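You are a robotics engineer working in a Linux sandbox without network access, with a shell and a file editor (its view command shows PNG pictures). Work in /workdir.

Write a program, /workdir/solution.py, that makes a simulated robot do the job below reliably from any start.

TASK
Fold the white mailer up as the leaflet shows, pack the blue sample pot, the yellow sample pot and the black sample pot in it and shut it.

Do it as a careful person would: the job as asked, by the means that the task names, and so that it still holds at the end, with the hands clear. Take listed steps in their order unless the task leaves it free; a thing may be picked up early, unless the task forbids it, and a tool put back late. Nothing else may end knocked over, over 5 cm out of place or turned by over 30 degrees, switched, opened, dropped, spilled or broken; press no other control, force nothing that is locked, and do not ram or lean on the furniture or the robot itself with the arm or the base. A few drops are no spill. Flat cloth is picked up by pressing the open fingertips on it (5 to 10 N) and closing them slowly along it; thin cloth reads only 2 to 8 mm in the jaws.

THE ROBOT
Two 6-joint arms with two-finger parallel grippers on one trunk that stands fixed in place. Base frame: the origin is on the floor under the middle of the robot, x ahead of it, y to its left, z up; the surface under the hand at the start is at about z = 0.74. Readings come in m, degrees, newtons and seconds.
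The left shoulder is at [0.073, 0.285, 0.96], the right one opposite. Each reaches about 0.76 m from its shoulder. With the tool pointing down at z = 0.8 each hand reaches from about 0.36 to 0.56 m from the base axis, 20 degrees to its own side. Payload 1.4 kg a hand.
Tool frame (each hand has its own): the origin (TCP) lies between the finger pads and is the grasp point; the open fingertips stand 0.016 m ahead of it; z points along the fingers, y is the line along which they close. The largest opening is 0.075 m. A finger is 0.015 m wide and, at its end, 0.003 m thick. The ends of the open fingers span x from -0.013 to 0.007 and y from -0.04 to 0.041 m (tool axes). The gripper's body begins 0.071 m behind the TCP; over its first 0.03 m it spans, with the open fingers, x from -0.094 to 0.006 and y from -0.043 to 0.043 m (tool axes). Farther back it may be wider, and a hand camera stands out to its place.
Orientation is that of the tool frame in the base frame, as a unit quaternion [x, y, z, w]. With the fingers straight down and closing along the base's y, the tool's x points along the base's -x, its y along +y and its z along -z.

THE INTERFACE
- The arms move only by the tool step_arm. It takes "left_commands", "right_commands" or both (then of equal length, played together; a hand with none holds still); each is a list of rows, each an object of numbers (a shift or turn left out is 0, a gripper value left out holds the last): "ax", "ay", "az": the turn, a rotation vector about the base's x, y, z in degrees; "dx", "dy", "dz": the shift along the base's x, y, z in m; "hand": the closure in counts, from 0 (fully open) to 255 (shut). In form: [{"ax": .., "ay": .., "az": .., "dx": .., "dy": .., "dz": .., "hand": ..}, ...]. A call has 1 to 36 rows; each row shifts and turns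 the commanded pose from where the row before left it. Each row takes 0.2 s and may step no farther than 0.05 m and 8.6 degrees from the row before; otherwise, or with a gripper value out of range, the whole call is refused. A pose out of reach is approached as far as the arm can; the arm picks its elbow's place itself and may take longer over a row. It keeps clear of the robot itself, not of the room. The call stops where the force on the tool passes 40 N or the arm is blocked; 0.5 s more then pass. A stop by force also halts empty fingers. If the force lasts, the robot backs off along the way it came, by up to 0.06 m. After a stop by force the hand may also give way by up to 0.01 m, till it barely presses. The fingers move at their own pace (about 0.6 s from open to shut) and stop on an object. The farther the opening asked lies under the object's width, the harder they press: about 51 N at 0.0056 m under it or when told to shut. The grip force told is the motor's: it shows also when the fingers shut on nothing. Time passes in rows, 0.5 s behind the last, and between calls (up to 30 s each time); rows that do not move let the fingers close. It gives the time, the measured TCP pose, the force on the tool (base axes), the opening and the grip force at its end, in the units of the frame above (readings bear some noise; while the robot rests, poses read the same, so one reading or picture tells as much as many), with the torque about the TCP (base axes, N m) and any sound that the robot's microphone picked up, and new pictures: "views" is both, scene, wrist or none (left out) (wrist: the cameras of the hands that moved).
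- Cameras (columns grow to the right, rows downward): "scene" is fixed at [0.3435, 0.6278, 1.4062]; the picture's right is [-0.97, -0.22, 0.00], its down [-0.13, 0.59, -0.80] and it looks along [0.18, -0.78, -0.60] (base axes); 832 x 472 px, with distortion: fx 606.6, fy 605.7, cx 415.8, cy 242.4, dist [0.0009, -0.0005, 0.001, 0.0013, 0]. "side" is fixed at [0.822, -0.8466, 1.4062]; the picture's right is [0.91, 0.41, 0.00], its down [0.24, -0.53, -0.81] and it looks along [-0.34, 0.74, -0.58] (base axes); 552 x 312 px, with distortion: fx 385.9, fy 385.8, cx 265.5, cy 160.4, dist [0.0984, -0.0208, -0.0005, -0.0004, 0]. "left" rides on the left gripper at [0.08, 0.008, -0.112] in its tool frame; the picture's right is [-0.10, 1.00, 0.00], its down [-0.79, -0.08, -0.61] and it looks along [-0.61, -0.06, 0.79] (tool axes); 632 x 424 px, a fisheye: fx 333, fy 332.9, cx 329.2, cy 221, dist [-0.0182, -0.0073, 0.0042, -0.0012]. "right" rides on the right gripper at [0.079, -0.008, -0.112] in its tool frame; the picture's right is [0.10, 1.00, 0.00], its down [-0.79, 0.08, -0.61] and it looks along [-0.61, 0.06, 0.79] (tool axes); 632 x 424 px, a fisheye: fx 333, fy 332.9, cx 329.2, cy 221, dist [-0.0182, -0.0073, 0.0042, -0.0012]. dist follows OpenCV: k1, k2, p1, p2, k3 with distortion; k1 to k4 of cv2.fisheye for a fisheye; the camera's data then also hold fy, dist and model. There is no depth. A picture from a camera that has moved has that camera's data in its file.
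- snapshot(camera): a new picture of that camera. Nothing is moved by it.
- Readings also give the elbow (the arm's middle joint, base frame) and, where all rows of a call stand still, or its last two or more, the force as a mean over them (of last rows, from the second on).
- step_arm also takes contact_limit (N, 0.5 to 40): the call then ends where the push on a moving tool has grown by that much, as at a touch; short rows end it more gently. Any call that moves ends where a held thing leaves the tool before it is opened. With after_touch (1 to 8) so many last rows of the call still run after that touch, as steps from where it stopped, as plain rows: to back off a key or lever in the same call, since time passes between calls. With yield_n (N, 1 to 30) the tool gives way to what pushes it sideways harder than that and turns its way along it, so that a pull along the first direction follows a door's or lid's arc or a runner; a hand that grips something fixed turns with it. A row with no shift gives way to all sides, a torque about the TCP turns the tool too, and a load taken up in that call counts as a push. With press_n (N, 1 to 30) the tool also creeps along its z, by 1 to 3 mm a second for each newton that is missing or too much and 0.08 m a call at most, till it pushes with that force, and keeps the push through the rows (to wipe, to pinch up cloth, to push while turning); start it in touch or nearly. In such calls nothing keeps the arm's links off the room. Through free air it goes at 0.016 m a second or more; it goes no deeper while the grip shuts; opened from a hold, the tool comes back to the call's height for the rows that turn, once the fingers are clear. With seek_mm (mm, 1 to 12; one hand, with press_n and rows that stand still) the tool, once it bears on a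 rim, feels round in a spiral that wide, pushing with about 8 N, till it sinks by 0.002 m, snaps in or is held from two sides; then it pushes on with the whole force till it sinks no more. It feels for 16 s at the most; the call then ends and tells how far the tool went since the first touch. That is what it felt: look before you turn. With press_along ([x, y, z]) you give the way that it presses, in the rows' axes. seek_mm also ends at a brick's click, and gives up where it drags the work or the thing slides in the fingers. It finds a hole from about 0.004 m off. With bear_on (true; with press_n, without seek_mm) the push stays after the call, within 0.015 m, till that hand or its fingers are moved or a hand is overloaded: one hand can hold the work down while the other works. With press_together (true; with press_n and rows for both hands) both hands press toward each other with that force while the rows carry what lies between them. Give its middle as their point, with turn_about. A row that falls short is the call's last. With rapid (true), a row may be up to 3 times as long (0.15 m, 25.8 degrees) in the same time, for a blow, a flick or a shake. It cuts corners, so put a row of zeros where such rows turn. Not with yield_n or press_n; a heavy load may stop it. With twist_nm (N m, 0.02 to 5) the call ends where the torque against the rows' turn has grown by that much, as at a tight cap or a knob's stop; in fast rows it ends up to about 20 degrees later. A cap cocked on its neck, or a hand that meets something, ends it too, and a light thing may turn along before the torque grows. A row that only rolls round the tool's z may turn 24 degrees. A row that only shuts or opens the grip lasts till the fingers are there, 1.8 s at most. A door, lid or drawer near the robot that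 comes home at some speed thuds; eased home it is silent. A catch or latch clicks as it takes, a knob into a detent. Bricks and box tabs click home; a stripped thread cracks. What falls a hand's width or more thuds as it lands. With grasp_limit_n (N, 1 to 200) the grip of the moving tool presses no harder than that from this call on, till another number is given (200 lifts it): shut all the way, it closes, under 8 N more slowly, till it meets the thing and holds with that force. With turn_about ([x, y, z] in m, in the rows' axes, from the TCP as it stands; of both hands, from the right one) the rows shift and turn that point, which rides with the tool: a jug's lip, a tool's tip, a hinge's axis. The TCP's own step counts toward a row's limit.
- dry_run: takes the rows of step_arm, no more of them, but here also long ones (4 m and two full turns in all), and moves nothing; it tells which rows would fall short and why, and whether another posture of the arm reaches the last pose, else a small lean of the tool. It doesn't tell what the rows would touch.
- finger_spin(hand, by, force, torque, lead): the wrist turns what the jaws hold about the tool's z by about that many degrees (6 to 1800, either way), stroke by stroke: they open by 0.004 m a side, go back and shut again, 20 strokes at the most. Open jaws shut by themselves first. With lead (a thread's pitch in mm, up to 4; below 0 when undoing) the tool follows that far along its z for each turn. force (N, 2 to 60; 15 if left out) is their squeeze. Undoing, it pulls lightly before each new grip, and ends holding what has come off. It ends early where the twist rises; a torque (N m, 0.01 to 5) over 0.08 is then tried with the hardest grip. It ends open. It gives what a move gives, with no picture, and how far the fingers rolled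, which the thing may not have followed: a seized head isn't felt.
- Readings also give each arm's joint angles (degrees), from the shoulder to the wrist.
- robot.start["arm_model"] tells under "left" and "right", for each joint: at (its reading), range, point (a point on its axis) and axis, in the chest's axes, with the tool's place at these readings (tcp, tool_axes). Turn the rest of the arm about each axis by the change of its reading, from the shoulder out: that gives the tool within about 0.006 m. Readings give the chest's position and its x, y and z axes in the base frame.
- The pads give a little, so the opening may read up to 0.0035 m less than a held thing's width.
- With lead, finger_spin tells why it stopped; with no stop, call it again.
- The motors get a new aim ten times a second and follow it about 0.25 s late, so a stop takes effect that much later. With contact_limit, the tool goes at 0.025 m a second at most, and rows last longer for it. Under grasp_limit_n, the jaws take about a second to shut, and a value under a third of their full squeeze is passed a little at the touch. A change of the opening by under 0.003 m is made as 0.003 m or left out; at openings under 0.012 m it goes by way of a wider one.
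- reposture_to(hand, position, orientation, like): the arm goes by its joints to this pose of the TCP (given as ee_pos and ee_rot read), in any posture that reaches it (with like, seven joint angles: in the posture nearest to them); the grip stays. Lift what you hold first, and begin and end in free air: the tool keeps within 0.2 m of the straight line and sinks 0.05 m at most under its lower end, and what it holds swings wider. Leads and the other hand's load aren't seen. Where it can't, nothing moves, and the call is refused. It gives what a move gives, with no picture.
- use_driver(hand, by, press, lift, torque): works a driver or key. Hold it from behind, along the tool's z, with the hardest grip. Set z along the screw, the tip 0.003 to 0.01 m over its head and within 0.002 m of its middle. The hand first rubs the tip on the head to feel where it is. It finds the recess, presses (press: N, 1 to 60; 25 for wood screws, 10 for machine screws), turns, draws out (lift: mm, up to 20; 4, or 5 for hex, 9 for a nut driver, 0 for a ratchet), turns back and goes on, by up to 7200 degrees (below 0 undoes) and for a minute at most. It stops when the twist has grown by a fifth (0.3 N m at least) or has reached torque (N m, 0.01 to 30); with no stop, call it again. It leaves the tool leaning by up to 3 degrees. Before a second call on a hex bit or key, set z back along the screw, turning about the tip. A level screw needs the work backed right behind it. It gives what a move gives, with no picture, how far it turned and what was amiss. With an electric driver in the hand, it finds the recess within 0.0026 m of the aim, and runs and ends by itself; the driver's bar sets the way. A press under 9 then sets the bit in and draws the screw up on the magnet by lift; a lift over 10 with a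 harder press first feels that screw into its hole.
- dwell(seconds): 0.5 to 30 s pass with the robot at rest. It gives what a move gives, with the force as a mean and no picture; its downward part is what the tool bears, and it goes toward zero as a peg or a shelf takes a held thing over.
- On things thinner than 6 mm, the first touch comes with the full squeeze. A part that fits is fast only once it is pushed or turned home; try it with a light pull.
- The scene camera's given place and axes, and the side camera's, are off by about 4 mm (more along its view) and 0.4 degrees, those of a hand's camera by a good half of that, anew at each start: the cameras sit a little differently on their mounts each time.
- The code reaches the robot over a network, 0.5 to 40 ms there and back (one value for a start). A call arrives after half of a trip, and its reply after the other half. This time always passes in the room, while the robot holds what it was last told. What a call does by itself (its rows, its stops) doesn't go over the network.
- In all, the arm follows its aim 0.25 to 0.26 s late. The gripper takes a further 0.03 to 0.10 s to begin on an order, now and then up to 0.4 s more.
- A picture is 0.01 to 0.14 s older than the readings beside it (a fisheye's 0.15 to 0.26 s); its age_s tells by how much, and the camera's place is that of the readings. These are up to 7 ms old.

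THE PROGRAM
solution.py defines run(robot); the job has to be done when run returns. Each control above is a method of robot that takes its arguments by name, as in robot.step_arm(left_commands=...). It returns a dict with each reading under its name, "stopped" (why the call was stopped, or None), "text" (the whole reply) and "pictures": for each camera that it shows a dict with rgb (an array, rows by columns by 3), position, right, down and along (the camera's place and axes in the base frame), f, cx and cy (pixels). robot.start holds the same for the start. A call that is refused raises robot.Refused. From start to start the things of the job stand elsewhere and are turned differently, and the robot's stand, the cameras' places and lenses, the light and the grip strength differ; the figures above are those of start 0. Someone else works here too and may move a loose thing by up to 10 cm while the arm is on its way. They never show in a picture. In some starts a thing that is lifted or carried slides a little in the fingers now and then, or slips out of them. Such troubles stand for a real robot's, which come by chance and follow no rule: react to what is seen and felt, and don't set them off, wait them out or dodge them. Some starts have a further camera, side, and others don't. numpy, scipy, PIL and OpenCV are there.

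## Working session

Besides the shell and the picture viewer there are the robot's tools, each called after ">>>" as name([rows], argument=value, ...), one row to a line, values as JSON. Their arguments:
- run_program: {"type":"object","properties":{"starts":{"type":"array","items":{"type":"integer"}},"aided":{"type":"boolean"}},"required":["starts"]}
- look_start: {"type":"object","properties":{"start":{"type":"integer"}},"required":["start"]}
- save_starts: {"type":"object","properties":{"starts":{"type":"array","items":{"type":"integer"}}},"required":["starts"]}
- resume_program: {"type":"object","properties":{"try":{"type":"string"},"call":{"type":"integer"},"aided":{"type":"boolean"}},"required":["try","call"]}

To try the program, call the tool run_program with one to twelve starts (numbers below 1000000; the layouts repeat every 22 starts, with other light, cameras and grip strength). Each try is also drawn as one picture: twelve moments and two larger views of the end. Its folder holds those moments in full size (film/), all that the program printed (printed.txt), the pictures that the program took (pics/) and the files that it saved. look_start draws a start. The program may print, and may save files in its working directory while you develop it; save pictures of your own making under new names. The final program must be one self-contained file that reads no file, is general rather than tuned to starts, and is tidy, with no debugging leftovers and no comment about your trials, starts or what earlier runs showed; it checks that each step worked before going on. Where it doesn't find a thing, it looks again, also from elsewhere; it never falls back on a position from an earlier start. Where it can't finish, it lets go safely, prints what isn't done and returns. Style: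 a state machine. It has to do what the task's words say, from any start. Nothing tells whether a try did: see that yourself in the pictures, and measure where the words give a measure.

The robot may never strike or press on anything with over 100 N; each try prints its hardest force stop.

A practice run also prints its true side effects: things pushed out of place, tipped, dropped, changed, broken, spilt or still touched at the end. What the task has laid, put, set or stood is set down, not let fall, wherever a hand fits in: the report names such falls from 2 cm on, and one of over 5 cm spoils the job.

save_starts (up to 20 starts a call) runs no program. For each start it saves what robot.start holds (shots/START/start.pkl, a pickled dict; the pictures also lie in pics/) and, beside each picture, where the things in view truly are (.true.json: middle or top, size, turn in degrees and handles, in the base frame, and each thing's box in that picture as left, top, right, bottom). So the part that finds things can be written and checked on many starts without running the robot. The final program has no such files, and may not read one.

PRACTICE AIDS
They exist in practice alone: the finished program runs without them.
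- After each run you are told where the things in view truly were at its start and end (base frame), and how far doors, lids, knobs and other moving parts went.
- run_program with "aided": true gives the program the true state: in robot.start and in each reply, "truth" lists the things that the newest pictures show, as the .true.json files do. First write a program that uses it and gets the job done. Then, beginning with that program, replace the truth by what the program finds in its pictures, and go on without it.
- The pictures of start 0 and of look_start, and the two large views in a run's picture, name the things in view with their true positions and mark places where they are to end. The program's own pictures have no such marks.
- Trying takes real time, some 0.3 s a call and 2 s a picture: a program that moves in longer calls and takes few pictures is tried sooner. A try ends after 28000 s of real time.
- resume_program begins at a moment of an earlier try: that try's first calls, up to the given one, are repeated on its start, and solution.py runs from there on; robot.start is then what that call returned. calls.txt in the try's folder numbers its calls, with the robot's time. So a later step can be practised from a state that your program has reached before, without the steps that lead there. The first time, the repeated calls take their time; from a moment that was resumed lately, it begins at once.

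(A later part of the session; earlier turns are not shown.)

```bash
cd /workdir; sed -n 440,870p src/p4_job.py
```

```text
        return self.bot.pose('right') @ self.lid_in_hand

    def workplace(self, y):
        return on_table(min(380, self.table.far - 315), y, 0)

    def sweep(self):
        """The poses by which the flat blank gets sideways, keeping short of what stands behind."""
        m = 1 if wrap(self.box.yaw) > 0 else -1
        goal = on_table(min(400, self.table.far - 255), -90 * m, 90 * m)
        path = [self.box.toward(goal, share, MIDDLE) for share in np.linspace(0, 1, 11)]
        limit = max(self.table.far - 20, (self.box @ OUTLINE)[:, 0].max())
        return [Frame((min(limit - (pose @ OUTLINE)[:, 0].max(), 0), 0, 0)) @ pose for pose in path]

    def out_of_the_way(self, points, margin=0):
        """Which places of a pot neither the blank nor a hand at work on it will touch."""
        x, y = points[..., 0], abs(points[..., 1])
        clear = (y > 405 + margin) | (x > 500 + margin) & (y > 345 + margin)
        for pose in self.sweep():
            flat = pose.inv() @ points
            clear &= ~np.any([within(panel, flat, 40 + margin) for panel in PANELS.values()], 0)
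        return clear & (x > 340 + margin) & (np.hypot(x - 60, y - 300) < 540 - margin)

    # ------------------------------------------------------------ states

    def survey(self):
        """Finds the flat blank."""
        self.park(*HANDS)
        pictures = [self.bot.picture('scene')]
        for k in range(4):
            if k:
                self.overlook(k - 1)
                pictures += [self.bot.picture(camera) for camera in ('scene', *HANDS)]
            mailer = search(pictures, Mailer(on_table(440, 30, 0)), 256, 180, 16)
            self.mailer = refine(pictures, mailer, [30, 30, 0.1, 0.001, 0.001, 0.2], {},
                                 (24, 16, 10, 6, 4, 2, 2))[0]
            share, count = support(pictures, self.mailer)
            if share > 0.6 and count > 150:
                self.expect(dict.fromkeys(HINGES, 0.0), self.box)
                return 'calibrate'
        raise Stuck('the mailer was not found')

    def calibrate(self):
        """Learns where the hands truly are from their cameras' views of the blank."""
        fixed = [0.01] * 3 + [1e-4] * 3
        for hand in HANDS:
            arm, m, good = self.bot.arms[hand], -SIDE[hand], 0
            arm.forget()
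            targets = [way(WORLD, (x, m * y, z), tool(m * heading, pitch, m * roll), OPEN * (k % 2))
                       for k, (x, y, z, heading, pitch, roll) in enumerate(CALIBRATION)]
            views = [self.viewpoint(hand, np.array([390, 90 * m * k])) for k in (-1, 0, 1)]
            for target in views + targets:
                self.bot.move(hand, target, PAUSE, PAUSE)
                picture = self.bot.picture(hand)
                for reaches in ((12, 8, 5, 3, 2, 2), (45, 30, 30, 20, 12, 8, 5, 3, 2, 2)):
                    mailer, twists, remaining = refine([picture], self.mailer, fixed,
                                                       dict.fromkeys(HINGES, 0.3), reaches)
                    share, count = support([picture], mailer)
                    if share > 0.85 and count > 40:
                        arm.learn(self.bot.camera_effects(hand), twists[0], remaining[0])
                        good += 1
                        break
            self.park(hand)
            picture = self.bot.picture('scene')
            mailer, twists, remaining = refine([picture], self.mailer, fixed, {}, (8, 5, 3, 2, 2))
            if good < 7 or support([picture], mailer)[0] < 0.6:
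                self.bot.scene = None
                return 'survey'
            self.bot.scene = picture.pose, remaining[0]
        return 'clear_pots'

    def clear_pots(self):
        """Sets aside one pot that stands where the blank or the hands will pass."""
        self.find_pots()
        for colour, place in self.pots.items():
            if self.out_of_the_way(np.r_[place, TABLE]):
                continue
            points = Table.POINTS
            good = (self.out_of_the_way(points, 12) & (self.table.room > 45)
                    & (points[..., 1] * place[1] > 0))
            for other in self.pots.keys() - {colour}:
                good &= np.linalg.norm(points[..., :2] - self.pots[other], axis=-1) > 85
            if not good.any():
                raise Stuck(f'there is no room for the {colour} pot')
            goal = min(points[good][:, :2], key=lambda p: np.hypot(p[0] - 530, abs(p[1]) - 420))
            hand, pitch = self.pick(colour, 15)

            def over(spot, height, step=None):
                return way(WORLD, (*spot, CAP + height), tool(azimuth(hand, spot), pitch),
                           step=step, lever=GRASP)

            self.carry(hand, over((self.bot.pose(hand) @ GRASP)[:2], 40), over(goal, 40))
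            self.carry(hand, over(goal, -1, step=10))
            self.carrying = None
            self.bot.move(hand, jaws(OPEN), PAUSE, over(goal, 80), squeeze=FULL)
            return 'clear_pots'
        return 'turn_blank'

    def turn_blank(self):
        """Slides the blank sideways on, so that one hand reaches each of its ends."""
        self.look()
        path = self.sweep()
        error = self.box.twist_to(path[-1])
        if np.linalg.norm(error[:3]) > 18 or abs(np.degrees(error[5])) > 7:
            self.slide(path)
            return 'turn_blank'
        self.first = self.hand = 'right' if self.box.yaw > 0 else 'left'
        return 'raise_front_wall'

    def raise_front_wall(self):
        m = -SIDE[self.first]
        self.crease('front wall', self.first, ((-61.5, 35 * m), 180, -90 * m), 62.8,
                    to=143, enough=78, pitch=20, hold=SETTLE)
        return 'face_mailer'

    def face_mailer(self):
        """Tows the mailer round by its front wall till that faces the robot."""
        hand, m, box = self.first, -SIDE[self.first], self.box
        goal = self.workplace(-75 * m) @ Frame(R=rz(3 * m))
        error = box.twist_to(goal)
        if np.linalg.norm(error[:3]) < 25 and abs(np.degrees(error[5])) < 9:
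            return 'fold_back_ear'
        corner = np.array([-61.5, -70 * m, 38])

        def at(pose, height=0, opening=None, step=None):
            return way(pose, corner + [0, 0, height], tool(-90 * m), opening, step=step)

        self.park(OTHER[hand])
        self.bot.move(hand, at(box, 70, 40), at(box, step=15))
        self.grip_card(hand, 'front wall')
        self.bot.move(hand, *[at(box.toward(goal, share, corner))
                              for share in np.linspace(0, 1, 7)[1:]], step=15, turn=5)
        self.bot.move(hand, jaws(30), PAUSE, at(goal, 70))
        self.expect(pose=goal)
        self.look()
        return 'face_mailer'

    def fold_back_ear(self):
        m = SIDE[self.hand]
        self.crease(self.hand + ' back ear', self.hand, ((88, 90 * m), 90 * m, 0), 56,
                    to=143, enough=76, pitch=23, hold=SETTLE)
        return 'fold_front_ear'

    def fold_front_ear(self):
        hand, m, hinge = self.hand, SIDE[self.hand], self.hand + ' front ear'
        if self.visits['fold_front_ear', hand] > 1:
            self.look({hinge: (0, 110)})
        start, box = self.angle(hinge) + 8, self.box
        if start > 86:
            return 'crease_side_flap'

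        def at(angle, height=34, opening=None, behind=0):
            place = np.array([-61.5, 90 * m]) + polar(m * (90 - angle + behind), 36)
            axes = tool(m * (90 - angle), np.interp(angle, [60, 150], [0, 25]))
            return way(box, (*place, height), axes, opening)

        self.hold_front_wall(OTHER[hand])
        self.bot.move(hand, at(start, 110, 40, 18), at(start, behind=18)._replace(step=15))
        self.bot.move(hand, at(start, opening=0), PAUSE, PAUSE, squeeze=FULL)
        if self.bot.width(hand) < 0.8:
            raise Setback('the ear is not in the jaws')
        self.bot.move(hand, *[at(angle) for angle in np.linspace(start, 150, 12)[1:]])
        self.bot.wait(SETTLE)
        self.bot.move(hand, *[at(angle) for angle in np.linspace(150, 86, 5)[1:]],
                      jaws(24), PAUSE, at(86, 110))
        self.expect({hinge: 86})
        return 'fold_front_ear'

    def crease_side_flap(self):
        """Tips the mailer to get a finger under a side flap, and breaks that one's creases."""
        hand, holder, m = self.hand, OTHER[self.hand], SIDE[self.hand]
        outer, top = hand + ' outer wall', hand + ' wall top'
        if self.visits['crease_side_flap', hand] > 1:
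            self.look({outer: (0, 75), top: (0, 60)})
        if self.angle(outer) > 30:
            return 'shift_mailer'
        self.hold_front_wall(holder)
        box = self.box
        cut = Cut(box, (-35, 93.2 * m), 90 * m, 0, 10)

        def push(outer, top, inner, lean, force=0, radius=32):
            return cut.way(on_inner_wall(outer, top, inner, radius, 4), lean,
                           push=polar(outer + top + inner + 90, force))

        def wall(height, push=None, step=None):
            return self.at_front_wall(box, holder, height, push=push, step=step)

        self.bot.both({hand: [cut.way((150, 110), 30, jaws=0), cut.way((152, 30), 50),
                              cut.way((146, 9), 50)], holder: [wall(74, step=8)]})
        self.bot.move(hand, cut.way((116, 8), 50), step=10)
        self.bot.both({hand: [push(angle, 0, 0, 50, 0, radius)
                              for angle, radius in ((8, 42), (14, 38), (20, 34), (26, 32))],
                       holder: [wall(62), wall(50), wall(38), wall(38, (0, 0, -11))]})
        self.bot.move(hand, push(40, 5, 4, 50, 1), push(55, 6, 5, 42, 1), push(72, 6, 5, 32, 1),
                      push(90, 7, 6, 22, 2), step=12)
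        for angles, force in (((20, 12), 4), ((40, 10), 4), ((62, 9), 3)):
            self.bot.move(hand, push(90, *angles, 20, force), step=6)
        self.bot.move(hand, push(85, 40, 0, 20), push(65, 30, 0, 30), push(45, 25, 0, 35),
                      push(25, 25, 0, 35, radius=42), cut.way((185, 130), 30))
        self.bot.move(holder, wall(38))
        self.expect({outer: 46, top: 20})
        self.park(hand)
        return 'crease_side_flap'

    def shift_mailer(self):
        """Tows the mailer over to the other hand's side, or to the middle when both are done."""
        holder, last = OTHER[self.hand], self.hand != self.first
        goal = self.workplace(0 if last else 90 * SIDE[holder])
        self.hold_front_wall(holder)
        self.park(self.hand)
        self.bot.move(holder, self.at_front_wall(goal, holder, 38), step=15)
        self.bot.move(holder, jaws(30), PAUSE, self.at_front_wall(goal, holder, 110))
        self.holding.clear()
        self.expect(pose=goal)
        self.hand = holder
        return 'raise_back_wall' if last else 'fold_back_ear'

    def raise_back_wall(self):
        """Raises the back wall by its ears, hand over hand, and holds it upright."""
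        self.look({'back wall': (0, 90)})
        box, start = self.box, max(self.angle('back wall'), 0)
        first, holder = self.hand, OTHER[self.hand]

        def ear(hand, angle, pitch, opening=None, back=0, press=0, step=None):
            x, z = on_flap(angle, 27) + polar(angle + 90, 34) + polar(90 + pitch, back)
            return way(box, (61.5 + x, 90 * SIDE[hand], z), tool(0, pitch), opening,
                       (0, 0, -press), step)

        def take(hand, angle, pitch):
            self.bot.move(hand, ear(hand, angle, pitch, 35, 80), ear(hand, angle, pitch, step=15))
            self.grip_card(hand, 'ear')
            self.holding.add(hand)

        if start < 40:
            self.park(holder)
            take(first, start, start)
            self.bot.move(first, *[ear(first, angle, angle, press=2)
                                   for angle in np.linspace(start, 44, 5)[1:]], turn=5)
            start = 44
        take(holder, start, start - 47)
        if first in self.holding:
            self.bot.move(first, jaws(30), PAUSE, ear(first, 44, 35, back=70))
            self.holding.discard(first)
        self.park(first)
        self.bot.move(holder, *[ear(holder, angle, min(angle - 47, 42), press=press)
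                                for angle, press in zip(np.linspace(start, 92, 5)[1:],
                                                        (3, 4, 6, 10))], turn=5)
        self.expect({'back wall': 90})
        return 'roll_side'

    def roll_side(self):
        """Rolls a side flap over the ears and down inside, till its tabs click."""
        hand, m = self.hand, SIDE[self.hand]
        outer, top = hand + ' outer wall', hand + ' wall top'
        if not self.holding:
            if not self.latched:
                return 'raise_back_wall'
            self.look()
            self.hold_side_wall(OTHER[hand])
        self.look({outer: (20, 90), top: (0, 90)})
        cut = Cut(self.box, (-24, 93.2 * m), 90 * m, 0, 20)

        def push(outer, top, inner, lean, gap=0, force=0):
            point = on_inner_wall(outer, top, inner, 35, CARD / 2 if gap else 4)
            return cut.way(point, lean, -1, gap, gap, polar(outer + top + inner + 90, force))

        self.bot.move(hand, cut.way((185, 130), 35, jaws=0), push(28, 25, 0, 40), squeeze=FULL)
        self.bot.move(hand, push(45, 28, 0, 40), push(65, 32, 2, 35), push(88, 40, 4, 30, 0, 1),
                      step=12)
        self.bot.move(hand, push(90, 58, 8, 12, 40, 1.5), push(90, 88, 10, 0, 64, 2),
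                      push(90, 95, 25, 0, 60, 3), push(90, 95, 42, 0, 44, 2), step=6, turn=4)
        self.bot.move(hand, *[cut.way((8, z), 0, 1, gap, gap, (0, -3))
                              for z, gap in ((24, 40), (7, 38))], step=6)
        self.bot.move(hand, *[cut.way((u, z), 0, 1, gap, gap) for u, z, gap in (
            (4, 8, 30), (2, 12, 24), (2.5, 18, 16))], PAUSE, step=6)
        return 'latch_side'

    def latch_side(self):
        hand, m = self.hand, SIDE[self.hand]
        outer, top, inner = (hand + name for name in (' outer wall', ' wall top', ' inner wall'))
        cut, clicks = Cut(self.box, (-24, 93.2 * m), 90 * m, 0, 20), self.bot.clicks
        for squeeze, press in ((9, 16), (14, 24)):
            self.bot.grip(hand, squeeze)
            self.bot.move(hand, cut.way((-3.4, 9), 0, push=(0, -press)), step=4)
            self.bot.move(hand, cut.way((-3.4, 12), 0))
            if self.bot.clicks >= clicks + 2:
                break
            self.bot.move(hand, cut.way((-3.4, 14), 0, jaws=14), PAUSE, cut.way((-3.4, 26), 0),
                          squeeze=FULL)
        self.bot.move(hand, cut.way((-3.4, 14), 0, jaws=26), PAUSE, cut.way((-3.4, 90), 0),
                      squeeze=FULL)
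        self.bot.move(hand, cut.way((-5, 85), 0, jaws=0), PAUSE, cut.way((-5, 72), 0))
        self.bot.move(hand, cut.way((-5, 66), 0), cut.way((-5, 66), 0, push=(0, -14)), step=5)
        self.bot.move(hand, cut.way((-5, 66), 0), cut.way((-5, 100), 0))
        raise KeyboardInterrupt
        self.expect({outer: 90, top: 90, inner: 90, hand + ' front ear': 90,
                     hand + ' back ear': 90, 'front wall': 90, 'back wall': 90})
        self.latched.append(hand)
        self.park(hand)
        self.release(OTHER[hand])
        self.hand = OTHER[hand]
        return 'roll_side' if len(self.latched) < 2 else 'pack_pots'

    def pack_pots(self):
        """Puts the next pot in."""
        pictures, box = self.look(), self.box
        points = box @ (grid(-50, 50, -75, 75, 1.5, POT_HEIGHT + CARD) - WORLD.p)
        self.packed = [colour for colour in POTS
                       if find_pot(pictures, colour, points, 1.5)[1] > 0.3]
        if len(self.packed) == len(POTS):
            return 'fold_wings'
        self.find_pots()
        colour = next(colour for colour in POTS if colour not in self.packed)
        x, y, heading, pitch = BERTHS[colour]
        hand, pitch = self.pick(colour, pitch)

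        def at(height, y=y, back=0, step=None):
            return way(box, (x - back, y, CAP + CARD + height), tool(heading, pitch), step=step,
                       lever=GRASP)

        beside, above = at(78, 230 * SIDE[hand], 10), at(78, back=4)
        self.carry(hand, Way(Frame((0, 0, 40)) @ self.bot.pose(hand)), beside)
        self.carry(hand, above, at(30, back=4, step=15))
        self.carry(hand, at(8, back=3, step=8), at(-1, step=4))
        self.carrying = None
        self.bot.move(hand, jaws(50), PAUSE, at(30, back=2, step=10), above, at(100, back=30),
                      squeeze=FULL)
        return 'pack_pots'

    def fold_wings(self):
        """Folds each wing while the other hand holds the lid; the right hand keeps the lid."""
        self.look({'lid': (-15, 30), 'left wing': (0, 110), 'right wing': (0, 110)})
        lid = self.lid
        self.park(*HANDS)
        self.bot.move('right', astride_lid(lid, 'right', 46.5, 175, 30, 30, up=90),
                      astride_lid(lid, 'right', 46.5, 145, 30),
                      astride_lid(lid, 'right', 46.5, 64, 30)._replace(step=20))
        self.grip_card('right', 'lid', 30)
        self.fold_wing('left', lid)
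        self.bot.move('right', astride_lid(lid, 'right', 47.5, 64, 28, 28), PAUSE,
                      astride_lid(lid, 'right', 47.5, 160, 28), squeeze=FULL)
        self.fold_wing('right', lid)
        self.leave_lid('left', lid, 30)
        self.look()
        self.lid_in_hand = self.bot.pose('right').inv() @ self.lid
        return 'tuck_in'

    def tuck_in(self):
        """Lowers the lid, bends the tuck flap behind the front wall and lets the wall keep it."""
        box, bias = on_table(440, 50, 12), np.zeros(3)
        grip = self.lid_in_hand.inv()

        def on_tuck_flap(lid, angle, off=3, radius=34):
            x, z = np.array([61.5, 184]) + polar(90 + angle, radius) + polar(angle, off)
            return lid @ (x, -15, z)

        def stage(shut, angle, pitch, force=0, off=3, radius=34):
            lid = lowered(box, shut)
            point, pose = on_tuck_flap(lid, angle, off, radius), lid @ grip
            push = -force * lid.R @ np.insert(polar(angle), 1, 0)
            brace = -(push @ box.R[:, 0]) * box.R[:, 0]
            return (way(Frame(), point + bias, box.R @ tool(0, pitch), 0, push),
                    Way(pose, force=brace, lever=pose.inv() @ point))

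        def advance(*stages):
            left, right = zip(*[stage(*values) for values in stages])
            self.bot.both({'left': left, 'right': right}, step=12)
            error = on_tuck_flap(self.held_lid(), stages[-1][1]) - self.bot.pose('left') @ TIP
            return error - (error @ box.R[:, 1]) * box.R[:, 1]

        self.park('left')
        self.bot.move('right', *[Way(lowered(self.box.toward(box, share), self.angle('lid')) @ grip)
                                 for share in (0.33, 0.67, 1)], step=12)
        self.bot.move('right', *[Way(lowered(box, shut) @ grip)
                                 for shut in (10, 20, 28, 35, 42, 50, 58)], turn=4)
        self.expect({'lid': 58}, box)
        self.bot.move('left', way(box, (-70, 140, 190), tool(0, 10), 0),
                      stage(57, 0, 10, off=30)[0], stage(57, 0, 10)[0]._replace(step=10))
        bias += advance((57, 20, 12, 1.2), (57, 40, 15, 2))
        bias += advance((57, 60, 20, 2.6), (57, 80, 30, 3.3), (57, 100, 40, 4.5))
        for _ in range(2):
            bias += advance((57, 125, 50, 5))
        advance((63, 125, 50, 5), (69, 121, 50, 5))
        bias[:] = 0
        advance((70, 100, 50, 1), (70, 95, 50, 0, 18, 29))
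        self.expect({'lid': 69, 'tuck flap': 103}, under(self.held_lid()))
        return 'shut_lid'

    def shut_lid(self):
        """Takes the lid over with a fingertip and presses it home."""
        box = self.box

        def on_lid(shut, off=0, press=0, step=None):
            return way(Frame(), lowered(box, shut) @ (63 + off, 0, LID_HINGE[2] + 98),
                       box.R @ tool(0, 15), 0, (0, 0, -press), step)

        self.bot.move('left', way(box, (-75, 0, 125), tool(0, 30)), on_lid(70, 15),
                      on_lid(70, 2, step=6))
        self.leave_lid('right', self.held_lid(), 15)
        self.bot.move('left', *[on_lid(shut, press=2) for shut in (75, 80, 85)],
                      on_lid(90, press=8), step=5)
        self.bot.wait(SETTLE)
        self.bot.move('left', on_lid(90), on_lid(90, 20), on_lid(90, 70), step=10)
        self.expect({'lid': 90, 'tuck flap': 90})
        return 'check'

    def check(self):
        self.bot.wait(SETTLE)
        self.look({'lid': (30, 93)})
        self.park(*HANDS)
        if self.angle('lid') < 84:
            raise Stuck('the lid does not stay shut')
        return 'done'


def run(robot):
    job = Job(robot)
    try:
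        job.run()
        print('The mailer is folded, packed and shut.')
    except (Stuck, robot.Refused) as reason:
        print(f'Not done, from the step {job.state} on: {reason}.')
        job.let_go()
```

```bash
cd /workdir; cat dev/mk.py; cat dev/hooks.py 2>/dev/null; cat dev/ed.py; cat dev/lg.sh; ls dev
```

```text
#!/usr/bin/env python3
"mk.py [-r run:call] [-s stop,states] [-w watch,states] [-c cams] [-k keys] [-p patch.py] | final"
import argparse,glob
a=argparse.ArgumentParser(); a.add_argument('final',nargs='?')
for k in 'rswckp': a.add_argument('-'+k,default='')
a.add_argument('-o',action='store_true'); a=a.parse_args(); s=''.join(open(f).read() for f in sorted(glob.glob('/workdir/src/p*.py')))
if not a.final:
    L=lambda x:[v for v in x.split(',') if v]; r=None
    if a.r: r=[(sorted(glob.glob(f'/workdir/runs/{int(n.split("/")[0]):03d}_start{(n+"/*").split("/")[1]}'))[-1].split('/')[-1],int(c)) for n,c in (x.split(':') for x in L(a.r))]; print(r)
    s+=f'\nRESUME={r}; ORACLE={a.o}; STOP={L(a.s)}; WATCH={L(a.w)}; WATCHCAM={L(a.c or "side")}; KEYS={L(a.k)}\n'+(open(a.p).read() if a.p else '')+open('/workdir/dev/hooks.py').read()
open('/workdir/solution.py','w').write(s)


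# ================= development hooks
import pickle as _pk, sys as _sys, time as _time, traceback as _tb
np.set_printoptions(precision=1,suppress=True,linewidth=200)
_ab=lambda k:''.join(w[0] for w in k.split()) if k!='left wing' and k!='right wing' else k[0]+'W'
_f=lambda v:'('+' '.join(f'{x:.0f}' for x in v)+')'
def _o(P):
    "heading, pitch, roll as in tool()"
    R=P.R@np.diag([-1.,1,-1]); return '({:.0f} {:.0f} {:.1f})'.format(*(Rotation.from_matrix(R).as_euler('ZXY',degrees=True)[[0,2,1]]*[1,-1,1]))
class _Spy:
    def __init__(s,robot,n=0): s.r=robot; s.n=n; s.start=robot.start; s.Refused=robot.Refused; s.T={}; s.t=0
    def __getattr__(s,k):
        def f(**kw):
            r=getattr(s.r,k)(**kw); s.n+=1; s.t=r.get("time_s") or s.t
            if k=='snapshot':
                for t in r.get('truth') or []: s.T[t['name'].replace('white mailer','').strip().replace('lid wing','wing')]=dict(t,n=s.n)
            return r
        return f
def _truth(spy,age=3):
    T=spy.T; 
    if '' not in T: return None
    m=T['']; c=np.array(m['centre'][:2]); a0=np.radians(m['yaw']+90); z=0
    for k,v in {'back wall':(61.5,0),'front wall':(-61.5,0),'left outer wall':(0,93.2),'right outer wall':(0,-93.2)}.items():
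        if k in T and T[k]['n']>=m['n']-1: z+=complex(*(np.array(T[k]['pivot'][:2])-c))*np.conj(complex(*v))
    a=a0+0.5*np.angle(z*np.exp(-1j*a0)) if z else a0
    return Mailer(on_table(*c*1000,np.degrees(a)),{k:T[k]['now'] for k in HINGES if k in T})
_D=dict(shots=[],states={},job=None,gauge=None)
def _w(f,name):
    def deco(g):
        old=getattr(f,name); setattr(f,name,lambda *a,**k:g(old,*a,**k))
    return deco
@_w(Bot,'picture')
def _(old,s,cam):
    p=old(s,cam); M=_truth(s.robot); j=_D['job']; _D['pics']=_D.get('pics',[])[-2:]+[p]
    _D['shots'].append(dict(n=s.robot.n,cam=cam,state=j.state,lens=dict(p.lens,rgb=cv2.imencode('.jpg',p.lens['rgb'],[1,96,cv2.IMWRITE_JPEG_SAMPLING_FACTOR,cv2.IMWRITE_JPEG_SAMPLING_FACTOR_444])[1]),pose=(p.pose.p,p.pose.R),pivot=p.pivot,spread=p.spread,obstacles=p.obstacles,true=M and (M.pose.p,M.pose.R,M.angles),model=j.mailer and (j.mailer.pose.p,j.mailer.pose.R,j.mailer.angles),holding=set(j.holding),pots={k:t['centre'] for k,t in s.robot.T.items() if k.endswith('pot') and 'centre' in t}))
    return p
@_w(Bot,'send')
def _(old,s,rows,sq):
    old(s,rows,sq); j=_D['job']
    extra=[l[:70] for l in s.state['text'].split('\n') if l and not l.startswith(('stops so far','time_s','left_','right_','chest','left joints','right joints'))]
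    B=(j.box if j.mailer else WORLD)
    print(f'   #{s.robot.n}',*[f'{h[0]}{_f(B.inv()@s.pose(h)@TIP)} o{_o(B.inv()@s.pose(h))} e{_f(B.R.T@(s.reading(h).p-s.commands[h].p))} F{_f(B.R.T@s.state[h+"_ft_force"])} w{s.width(h):.1f}' for h in rows],*(['!']+extra if extra else []))
    if j.state in WATCH and not _D.get('in'):
        for c in WATCHCAM: _peek(j,{'hand':j.hand,'other':OTHER[j.hand]}.get(c,c))
        M=_truth(s.robot)
        if M: print('      true',_pose(M,j),s.robot.T['']['tilt'],*[f'{_ab(k)} {a:.0f}'+'?'*(s.robot.T.get(k,{'n':0})['n']<=s.robot.n-len(WATCHCAM)) for k,a in M.angles.items() if _ab(k) in KEYS or _ab(k) in [j.hand[0]+x[1:] for x in KEYS if x[0]=='h']])
def _peek(j,c):
    sc=j.bot.scene
    if c=='side': j.bot.scene=None
    j.bot.picture(c); j.bot.scene=sc
def _pose(M,j):
    d=j.box.inv()@(_D['gauge'] or Frame())@M.pose; return np.r_[d.p[:2],d.yaw]
@_w(Job,'look')
def _(old,s,*a,**k):
    e=s.mailer; _D['in']=1
    try: P=old(s,*a,**k)
    except Setback as x:
        if not ORACLE or 'not found' not in str(x): raise
        print('  ORACLE not found'); P=_D['pics'][-3:]
    finally: _D['in']=0
    M=_truth(s.bot.robot); d=e.pose.inv()@s.mailer.pose; m=s.mailer; _D['shots'][-1].update(fit=(m.pose.p,m.pose.R,m.angles),doubts=a[0] if a else None,gauge=_D['gauge'] and (_D['gauge'].p,_D['gauge'].R))
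    o=f'  #{s.bot.robot.n} look {_f([*m.pose.p[:2],m.pose.yaw])} moved{_f([*d.p[:2],d.yaw])} sup {support(P,m)[0]:.2f}/{len(P)}'
    ks=[h for h in HINGES if a and a[0] and h in a[0] or M and abs(M.angles[h]-m.angles[h])>5]
    if M: o+=f' err{_pose(M,s)}'
    print(o,' '.join(f'{_ab(h)} {m.angles[h]:.0f}'+(f'/{M.angles[h]:.0f}' if M else '') for h in ks))
    if M and ORACLE:
        bad={h:M.angles[h] for h in HINGES if abs(M.angles[h]-m.angles[h])>(5 if a and a[0] and h in a[0] else 12) and s.bot.robot.T.get(h,{'n':-9})['n']>=s.bot.robot.n-2}
        er=_pose(M,s); far=np.hypot(*er[:2])>5 or abs(er[2])>2.5
        if bad or far: print('  ORACLE',[_ab(h) for h in bad],'pose'*int(far)); s.expect(bad,_D['gauge']@M.pose if far else None)
    return P
@_w(Job,'find_pots')
def _(old,s):
    old(s); T=s.bot.robot.T; G=_D['gauge'] or Frame()
    print(f'  #{s.bot.robot.n} pots far',s.table.far,*[f'{c}{_f(p)}'+(f'err{_f(p-(G@(np.array(T[c+" sample pot"]["centre"])*1000))[:2])}' if c+' sample pot' in T else '') for c,p in s.pots.items()])
@_w(Arm,'learn')
def _(old,s,H,c,r):
    old(s,H,c,r); _D.setdefault('cal',[]).append(f'{np.linalg.norm(c[:3]):.0f}/{np.degrees(np.linalg.norm(c[3:])):.1f}')
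def _state(name):
    @_w(Job,name)
    def _(old,s):
        r=s.bot.robot; s.bot.robot=None; s.visits[s.state,s.hand]-=1; _D['states'][r.n]=_pk.dumps(_flat((s.__dict__,_D['gauge']))); s.bot.robot=r; s.visits[s.state,s.hand]+=1
        print(f'#{r.n} t={r.t:.0f} real={_time.time()-_D["t0"]:.0f} == {name} {s.hand}')
        if name in STOP: raise KeyboardInterrupt
        n=old(s)
        if name=='calibrate':
            print('  cal',*_D.pop('cal',[])); M=_truth(r)
            if M: _D['gauge']=s.box@M.pose.inv(); print('  gauge',_f((s.box.p-M.pose.p)[:2]))
        return n
def _flat(o):
    if isinstance(o,(Frame,Mailer,Table,Bot,Arm)): return {'__c':type(o).__name__,'d':_flat(o.__dict__)}
    if type(o) is dict: return {k:_flat(v) for k,v in o.items() if k not in('pictures','truth')}
    if type(o) in(list,tuple): return type(o)(map(_flat,o))
    return o
def _fat(o):
    if type(o) is dict and '__c' in o: x=object.__new__(globals()[o['__c']]); x.__dict__.update(_fat(o['d'])); return x
    if type(o) is dict: return {k:_fat(v) for k,v in o.items()}
    if type(o) in(list,tuple): return type(o)(map(_fat,o))
    return o
_names=list(Job.__dict__); 
for _n in _names[_names.index('survey'):]:
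    if callable(Job.__dict__[_n]) and not _n.startswith('_'): _state(_n)
def run(robot):
    so=_sys.stdout; _sys.stdout=open('log.txt','w',buffering=1); _D['t0']=_time.time()
    global RESUME
    if RESUME:
        def dist(r):
            q=_pk.loads(_pk.load(open(f'/workdir/runs/{r[0]}/states.pkl','rb'))[r[1]])[0]['bot']['d']['state']
            return sum(np.abs(np.subtract(q[k],robot.start[k])).sum() for k in ('left_joint angles','right_joint angles','time_s'))
        RESUME=min(RESUME,key=dist); print('resume',RESUME,round(dist(RESUME),1))
    spy=_Spy(robot,RESUME[1] if RESUME else 0)
    if RESUME:
        st=_pk.load(open(f'/workdir/runs/{RESUME[0]}/states.pkl','rb')); _D['states']={k:v for k,v in st.items() if k<=RESUME[1]}
        d,_D['gauge']=_fat(_pk.loads(st[RESUME[1]])); job=object.__new__(Job); job.__dict__.update(d); job.bot.robot=spy
        if 'PATCH' in globals(): PATCH(job)
    else: job=Job(spy)
    _D['job']=job
    try:
        try: job.run(); print('DONE')
        except (Stuck,robot.Refused) as e: print('STUCK',job.state,e); job.let_go()
    except KeyboardInterrupt: pass
    except Exception: _tb.print_exc(file=_sys.stdout,limit=-4)
    finally:
        print(f'#{spy.n} t={spy.t:.0f} real={_time.time()-_D["t0"]:.0f} end')
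        _pk.dump(_D['states'],open('states.pkl','wb')); _pk.dump(_D['shots'],open('shots2.pkl','wb')); _sys.stdout.close(); _sys.stdout=so
    print(*open('log.txt').read().split('\n')[-3:])
class Ed:
    def __init__(s,f='p4_job'): s.f=f'/workdir/src/{f}.py'; s.s=open(s.f).read()
    def __enter__(s): return s
    def __exit__(s,t,*a):
        if t is None: open(s.f,'w').write(s.s)
    def r(s,a,b,n=1):
        assert s.s.count(a)==n,(s.s.count(a),a); s.s=s.s.replace(a,b)
    def span(s,name):
        import re
        m=re.search(rf'^( *)def {name}\(',s.s,re.M); i=m.start(); ind=len(m[1])
        e=re.search(rf'\n\n+ {{0,{ind}}}[^ \n]',s.s[i:]); return i,(i+e.start()+1 if e else len(s.s))
    def d(s,name,text):
        i,j=s.span(name); s.s=s.s[:i]+text.lstrip('\n')+s.s[j:] if text else s.s[:i]+s.s[j+1:]
    def before(s,name,text):
        i,j=s.span(name); s.s=s.s[:i]+text.lstrip('\n')+'\n'+s.s[i:]
    def between(s,a,b,text):
        assert s.s.count(a)==1,(s.s.count(a),a); i=s.s.index(a); j=s.s.index(b,i); s.s=s.s[:i]+text+s.s[j:]
#!/bin/bash
# lg.sh run/start from to
d=$(ls -d /workdir/runs/$(printf %03d ${1%/*})_start${1#*/} | tail -1)
awk -v a=$2 -v b=$3 '{ if (match($0,/#[0-9]+/) && RSTART<6) n=substr($0,RSTART+1,RLENGTH-1)+0; if (n>=a && n<=b) print }' $d/log.txt | cut -c1-${4:-190}
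__pycache__
avg_004_start2.npy
avg_004_start2.png
avg_004_start24.npy
avg_004_start24.png
box.py
cal.py
cal2.py
cal3.py
cal4.py
dry.py
ed.py
fake.py
fake2.py
fit.py
geo.py
hooks.py
leaf.png
lg.sh
lib.py
lib_old.py
m1.png
m2.png
mk.py
mont.py
mv.py
plan.py
plan2.py
plot.py
prim.py
reach.py
rect.png
scan.py
shape.py
stiff.py
sv.py
t.py
t1.py
t2.py
t3.py
tab.py
tl.py
top.py
tv.py
tv2.py
tv3.py
v.py
```

```bash
cd /workdir; ls runs | tail -20; grep -v '^   #' runs/081_start4/log.txt | cut -c1-200; grep -h "out of reach" runs/08*/calls.txt | head
```

```text
069_start4
070_start4
071_start4
072_start4
073_start4
074_start4
075_start4
076_start4
077_start4
078_start4
079_start4
080_start1
080_start4
081_start1
081_start4
081_start6
081_start9
082_start1
083_start6
084_start4
#0 t=0 real=0 == survey right
#2 t=2 real=6 == calibrate right
  cal 6/2.0 2/0.4 1/0.2 2/0.5 3/0.3 1/0.2 1/0.1 3/0.2 2/0.3 1/0.1 0/0.3 1/0.1 1/0.1 0/0.1 0/0.2 1/0.2 5/2.0 3/0.7 1/0.4 6/0.6 2/0.3 2/0.2 2/0.3 4/0.2 1/0.2 2/0.2 1/0.3 1/0.1 0/0.3 0/0.1 1/0.1 1/0.1
  gauge (1 8)
#70 t=103 real=116 == clear_pots right
  #74 pots far 830.0 blue(577 378)err(-0 -2) yellow(456 -341)err(1 4) black(514 -252)err(-1 3)
#81 t=116 real=133 == clear_pots right
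  #85 pots far 830.0 blue(577 378)err(-0 -2) yellow(530 -417)err(1 3) black(514 -252)err(-1 3)
#92 t=131 real=148 == clear_pots right
  #96 pots far 830.0 blue(577 378)err(-0 -2) yellow(530 -417)err(2 4) black(447 -422)err(1 4)
#96 t=132 real=152 == turn_blank right
  #99 look (428 -12 -15) moved(0 1 0) sup 0.95/2 err[-0.1 -0.5 -0.1] 
#105 t=148 real=168 == turn_blank right
  #109 look (406 50 -69) moved(40 6 21) sup 0.90/3 err[-0.  -0.2  0.3] 
#115 t=163 real=186 == turn_blank right
  #118 look (395 75 -82) moved(15 -5 8) sup 0.88/2 err[ 1.3 -0.4 -0. ] 
#124 t=176 real=199 == turn_blank right
  #127 look (394 84 -88) moved(6 -6 2) sup 0.88/2 err[ 0.4 -0.5 -0.2] 
#127 t=178 real=203 == raise_front_wall left
  #130 look (394 83 -88) moved(1 0 -0) sup 0.88/2 err[-0.5 -0.5 -0.1] fw 0/0
  #139 look (393 86 -88) moved(-4 -1 -0) sup 0.91/2 err[0.1 0.3 0.1] fw 11/12
  #148 look (393 88 -88) moved(-2 0 -0) sup 0.91/2 err[-0.4  0.3  0.1] fw 18/18
  #160 look (402 95 -87) moved(-7 9 1) sup 0.72/2 err[ 0.5 -0.3 -0. ] fw 36/86 lfe 1/-11 rfe 0/-11
  ORACLE ['fw'] 
#160 t=244 real=282 == face_mailer left
  #168 look (389 75 -3) moved(9 1 -0) sup 0.82/2 err[-0.8 -1.1 -0.2] lfe 1/-8 rfe -0/-11
#168 t=263 real=301 == face_mailer left
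#168 t=263 real=301 == fold_back_ear left
  #171 look (390 74 -3) moved(1 -1 -0) sup 0.83/2 err[-1.5 -0.3 -0.1] lfe 1/-8 lbe 2/1 rfe -1/-11
  #180 look (389 77 -3) moved(-0 2 0) sup 0.92/2 err[-1.2  0.5 -0.2] lfe 1/-8 lbe 15/16 rfe -1/-11
  #189 look (389 77 -3) moved(-1 1 0) sup 0.92/2 err[-0.4 -0.1 -0.3] lfe 1/-8 lbe 24/24 rfe -1/-11
  #201 look (393 86 -3) moved(4 9 0) sup 0.81/2 err[-0.8  0.1  0.2] lfe 1/-8 lbe 87/88 rfe -1/-11
#201 t=331 real=374 == fold_front_ear left
#208 t=358 real=420 == fold_front_ear left
  #211 look (395 89 -3) moved(2 3 -0) sup 0.84/2 err[ 0.5  0.1 -0.2] lfe -2/88 rfe -1/-11
  ORACLE ['lfe'] 
#211 t=360 real=427 == crease_side_flap left
#221 t=378 real=461 == crease_side_flap left
  #224 look (397 85 -4) moved(2 -4 -1) sup 0.83/2 err[ 0.4 -0.   0.2] low 48/47 lwt 20/19 rfe -1/-11
#224 t=381 real=467 == shift_mailer left
#227 t=388 real=480 == fold_back_ear right
  #230 look (392 -77 1) moved(12 13 1) sup 0.81/2 err[-0.1 -0.4 -0.1] rfe -1/-11 rbe 1/1
  #239 look (392 -76 1) moved(0 1 0) sup 0.85/2 err[-1.1 -0.7 -0.1] rfe -1/-11 rbe 16/16
  #248 look (392 -76 1) moved(0 0 -0) sup 0.86/2 err[-1.5 -1.1 -0. ] rfe -1/-11 rbe 25/24
  #260 look (392 -81 0) moved(-0 -5 -1) sup 0.81/2 err[-0.2 -0.7  0.4] rfe -1/-11 rbe 91/90
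#260 t=456 real=568 == fold_front_ear right
#267 t=483 real=621 == fold_front_ear right
  #270 look (395 -86 0) moved(3 -5 0) sup 0.82/2 err[-0.2 -0.2  0.3] rfe -2/87
  ORACLE ['rfe'] 
#270 t=486 real=628 == crease_side_flap right
#280 t=504 real=660 == crease_side_flap right
  #283 look (395 -84 1) moved(0 1 0) sup 0.78/2 err[ 0.8 -0.4 -0. ] row 49/48 rwt 23/22
#283 t=506 real=667 == shift_mailer right
#286 t=513 real=676 == raise_back_wall left
  #289 look (383 -6 -1) moved(3 -6 -1) sup 0.76/2 err[-0.2 -1.5  0.2] bw -0/-0
#298 t=537 real=707 == roll_side left
  #302 look (390 -8 2) moved(7 -2 2) sup 0.56/3 err[0.3 0.1 0. ] low 37/36 lwt 18/19
#335 t=601 real=826 == roll_side right
  #343 look (381 -16 1) moved(-9 -8 -0) sup 0.56/3 err[-0.2  1.5  0.3] lwt 91/80 liw 90/99
  #350 look (380 -13 1) moved(-1 3 -0) sup 0.61/3 err[ 0.7 -0.4 -0.2] lwt 90/81 liw 90/100 row 38/37 rwt 21/22
#374 t=664 real=942 == pack_pots left
  #382 look (385 -15 1) moved(4 -2 -0) sup 0.57/3 err[-0.5  0.5 -0.3] lwt 94/80 liw 92/99 rfe 83/90 rwt 95/86
  ORACLE ['lwt'] 
  #394 pots far 830.0 blue(577 378)err(-0 -3) yellow(530 -419)err(2 1) black(446 -425)err(1 2)
#402 t=700 real=998 == pack_pots left
  #406 look (384 -14 1) moved(-1 2 -0) sup 0.59/3 err[ 0.2 -1.2 -0.2] liw 90/99 rfe 82/90 rbe 84/90 rwt 94/86
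  #418 pots far 830.0 yellow(530 -418)err(2 2) black(446 -424)err(1 3)
#426 t=728 real=1035 == pack_pots left
  #430 look (384 -14 1) moved(-0 -1 -0) sup 0.60/3 err[ 0.4 -0.7 -0.1] liw 89/99 rfe 82/90 rwt 93/86
  #442 pots far 830.0 black(446 -424)err(1 3)
#450 t=756 real=1071 == pack_pots left
  #454 look (384 -14 1) moved(0 -0 -0) sup 0.62/3 err[ 0.1 -0.3 -0. ] lwt 87/80 liw 86/99 rfe 82/90 rbe 84/90 rwt 93/86
  ORACLE ['liw'] 
  #458 pots far 830.0 black(359 -15)err(-1 -1)
pack_pots: the black pot is not in the jaws
#468 t=781 real=1103 == pack_pots left
  #472 look (437 24 -5) moved(53 38 -5) sup 0.67/3 err[0.4 1.1 0.4] lfe 84/90 lwt 90/80 rfe 82/90 rbe 84/90 rwt 93/86
  #484 pots far 830.0 black(407 31)err(-0 2)
pack_pots: the black pot is not in the jaws
#494 t=812 real=1141 == pack_pots left
  #498 look (490 1 -0) moved(55 -19 4) sup 0.60/3 err[ 0.1 -0.2  0.2] lwt 90/80 rfe 82/90 rwt 91/86
  #510 pots far 830.0 black(501 217)err(47 218)
pack_pots: the black pot is not where it was seen
#518 t=833 real=1168 == pack_pots left
  #522 look (490 2 -0) moved(0 1 0) sup 0.60/3 err[ 0.  -0.8  0.2] lwt 91/80 liw 94/99 rfe 82/90 rbe 84/90
#522 t=835 real=1174 == fold_wings left
  #526 look (490 2 -0) moved(0 0 0) sup 0.60/3 err[-0.2 -1.1  0.2] l -0/0 lW 2/1 lwt 93/80 liw 92/99 rfe 82/90 rbe 83/90 rW 2/1 riw 99/93
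  ORACLE ['lwt'] 
  ORACLE not found
  #561 look (490 2 -0) moved(0 0 0) sup 0.30/3 err[-5.2 -3.1 -1.9] liw 92/99 rfe 82/90 rbe 83/90 riw 99/93
  ORACLE [] pose
#561 t=911 real=1328 == tuck_in left
      true [ 1.   0.  -0.9] 0 {'l': 0, 'tf': 0, 'lW': 104, 'rW': 172}
      true [-45.7  46.4  13.1] 0 {'l': 0, 'tf': 0, 'lW': 104, 'rW': 172}
      true [-44.8  49.4  13.2] 1 {'l': 55, 'tf': 0, 'lW': 103, 'rW': 172}
      true [ 2.2 -0.4 -1.1] 1 {'l': 55, 'tf': 6, 'lW': 103, 'rW': 172}
      true [ 2.2 -0.4 -1. ] 0 {'l': 56, 'tf': 21, 'lW': 103, 'rW': 172}
      true [ 17.9 -13.   -3.1] 2 {'l': 63, 'tf': 23, 'lW': 103, 'rW': 172}
      true [-0.3  2.2 -1.1] 0 {'l': 59, 'tf': 7, 'lW': 103, 'rW': 172}
      true [-25.6  12.8   4.7] 0 {'l': 60, 'tf': 8, 'lW': 103, 'rW': 172}
      true [-39.6  18.9   6.7] 0 {'l': 69, 'tf': 8, 'lW': 103, 'rW': 172}
      true [-21.1  14.9   2.1] 0 {'l': 70, 'tf': 8, 'lW': 103, 'rW': 172}
#581 t=947 real=1387 == shut_lid left
      true [10.2 -2.1 -3.9] 0 {'l': 69, 'tf': 8, 'lW': 103, 'rW': 172}
      true [  -9.8 -104.8  -12.8] 0 {'l': 65, 'tf': 8, 'lW': 103, 'rW': 164}
      true [  -9.8 -104.8  -12.8] 0 {'l': 65, 'tf': 8, 'lW': 103, 'rW': 164}
      true [ -10.1 -105.8  -12.9] 0 {'l': 65, 'tf': 8, 'lW': 103, 'rW': 164}
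#590 t=965 real=1407 == check left
  #595 look (433 -43 3) moved(-11 -103 -14) sup 0.63/3 err[-0.7 -1.7  0. ] l 39/41 tf 86/8 liw 92/99 rfe 84/90
  ORACLE ['tf'] 
STUCK check the lid does not stay shut
#602 t=984 real=1426 end
```

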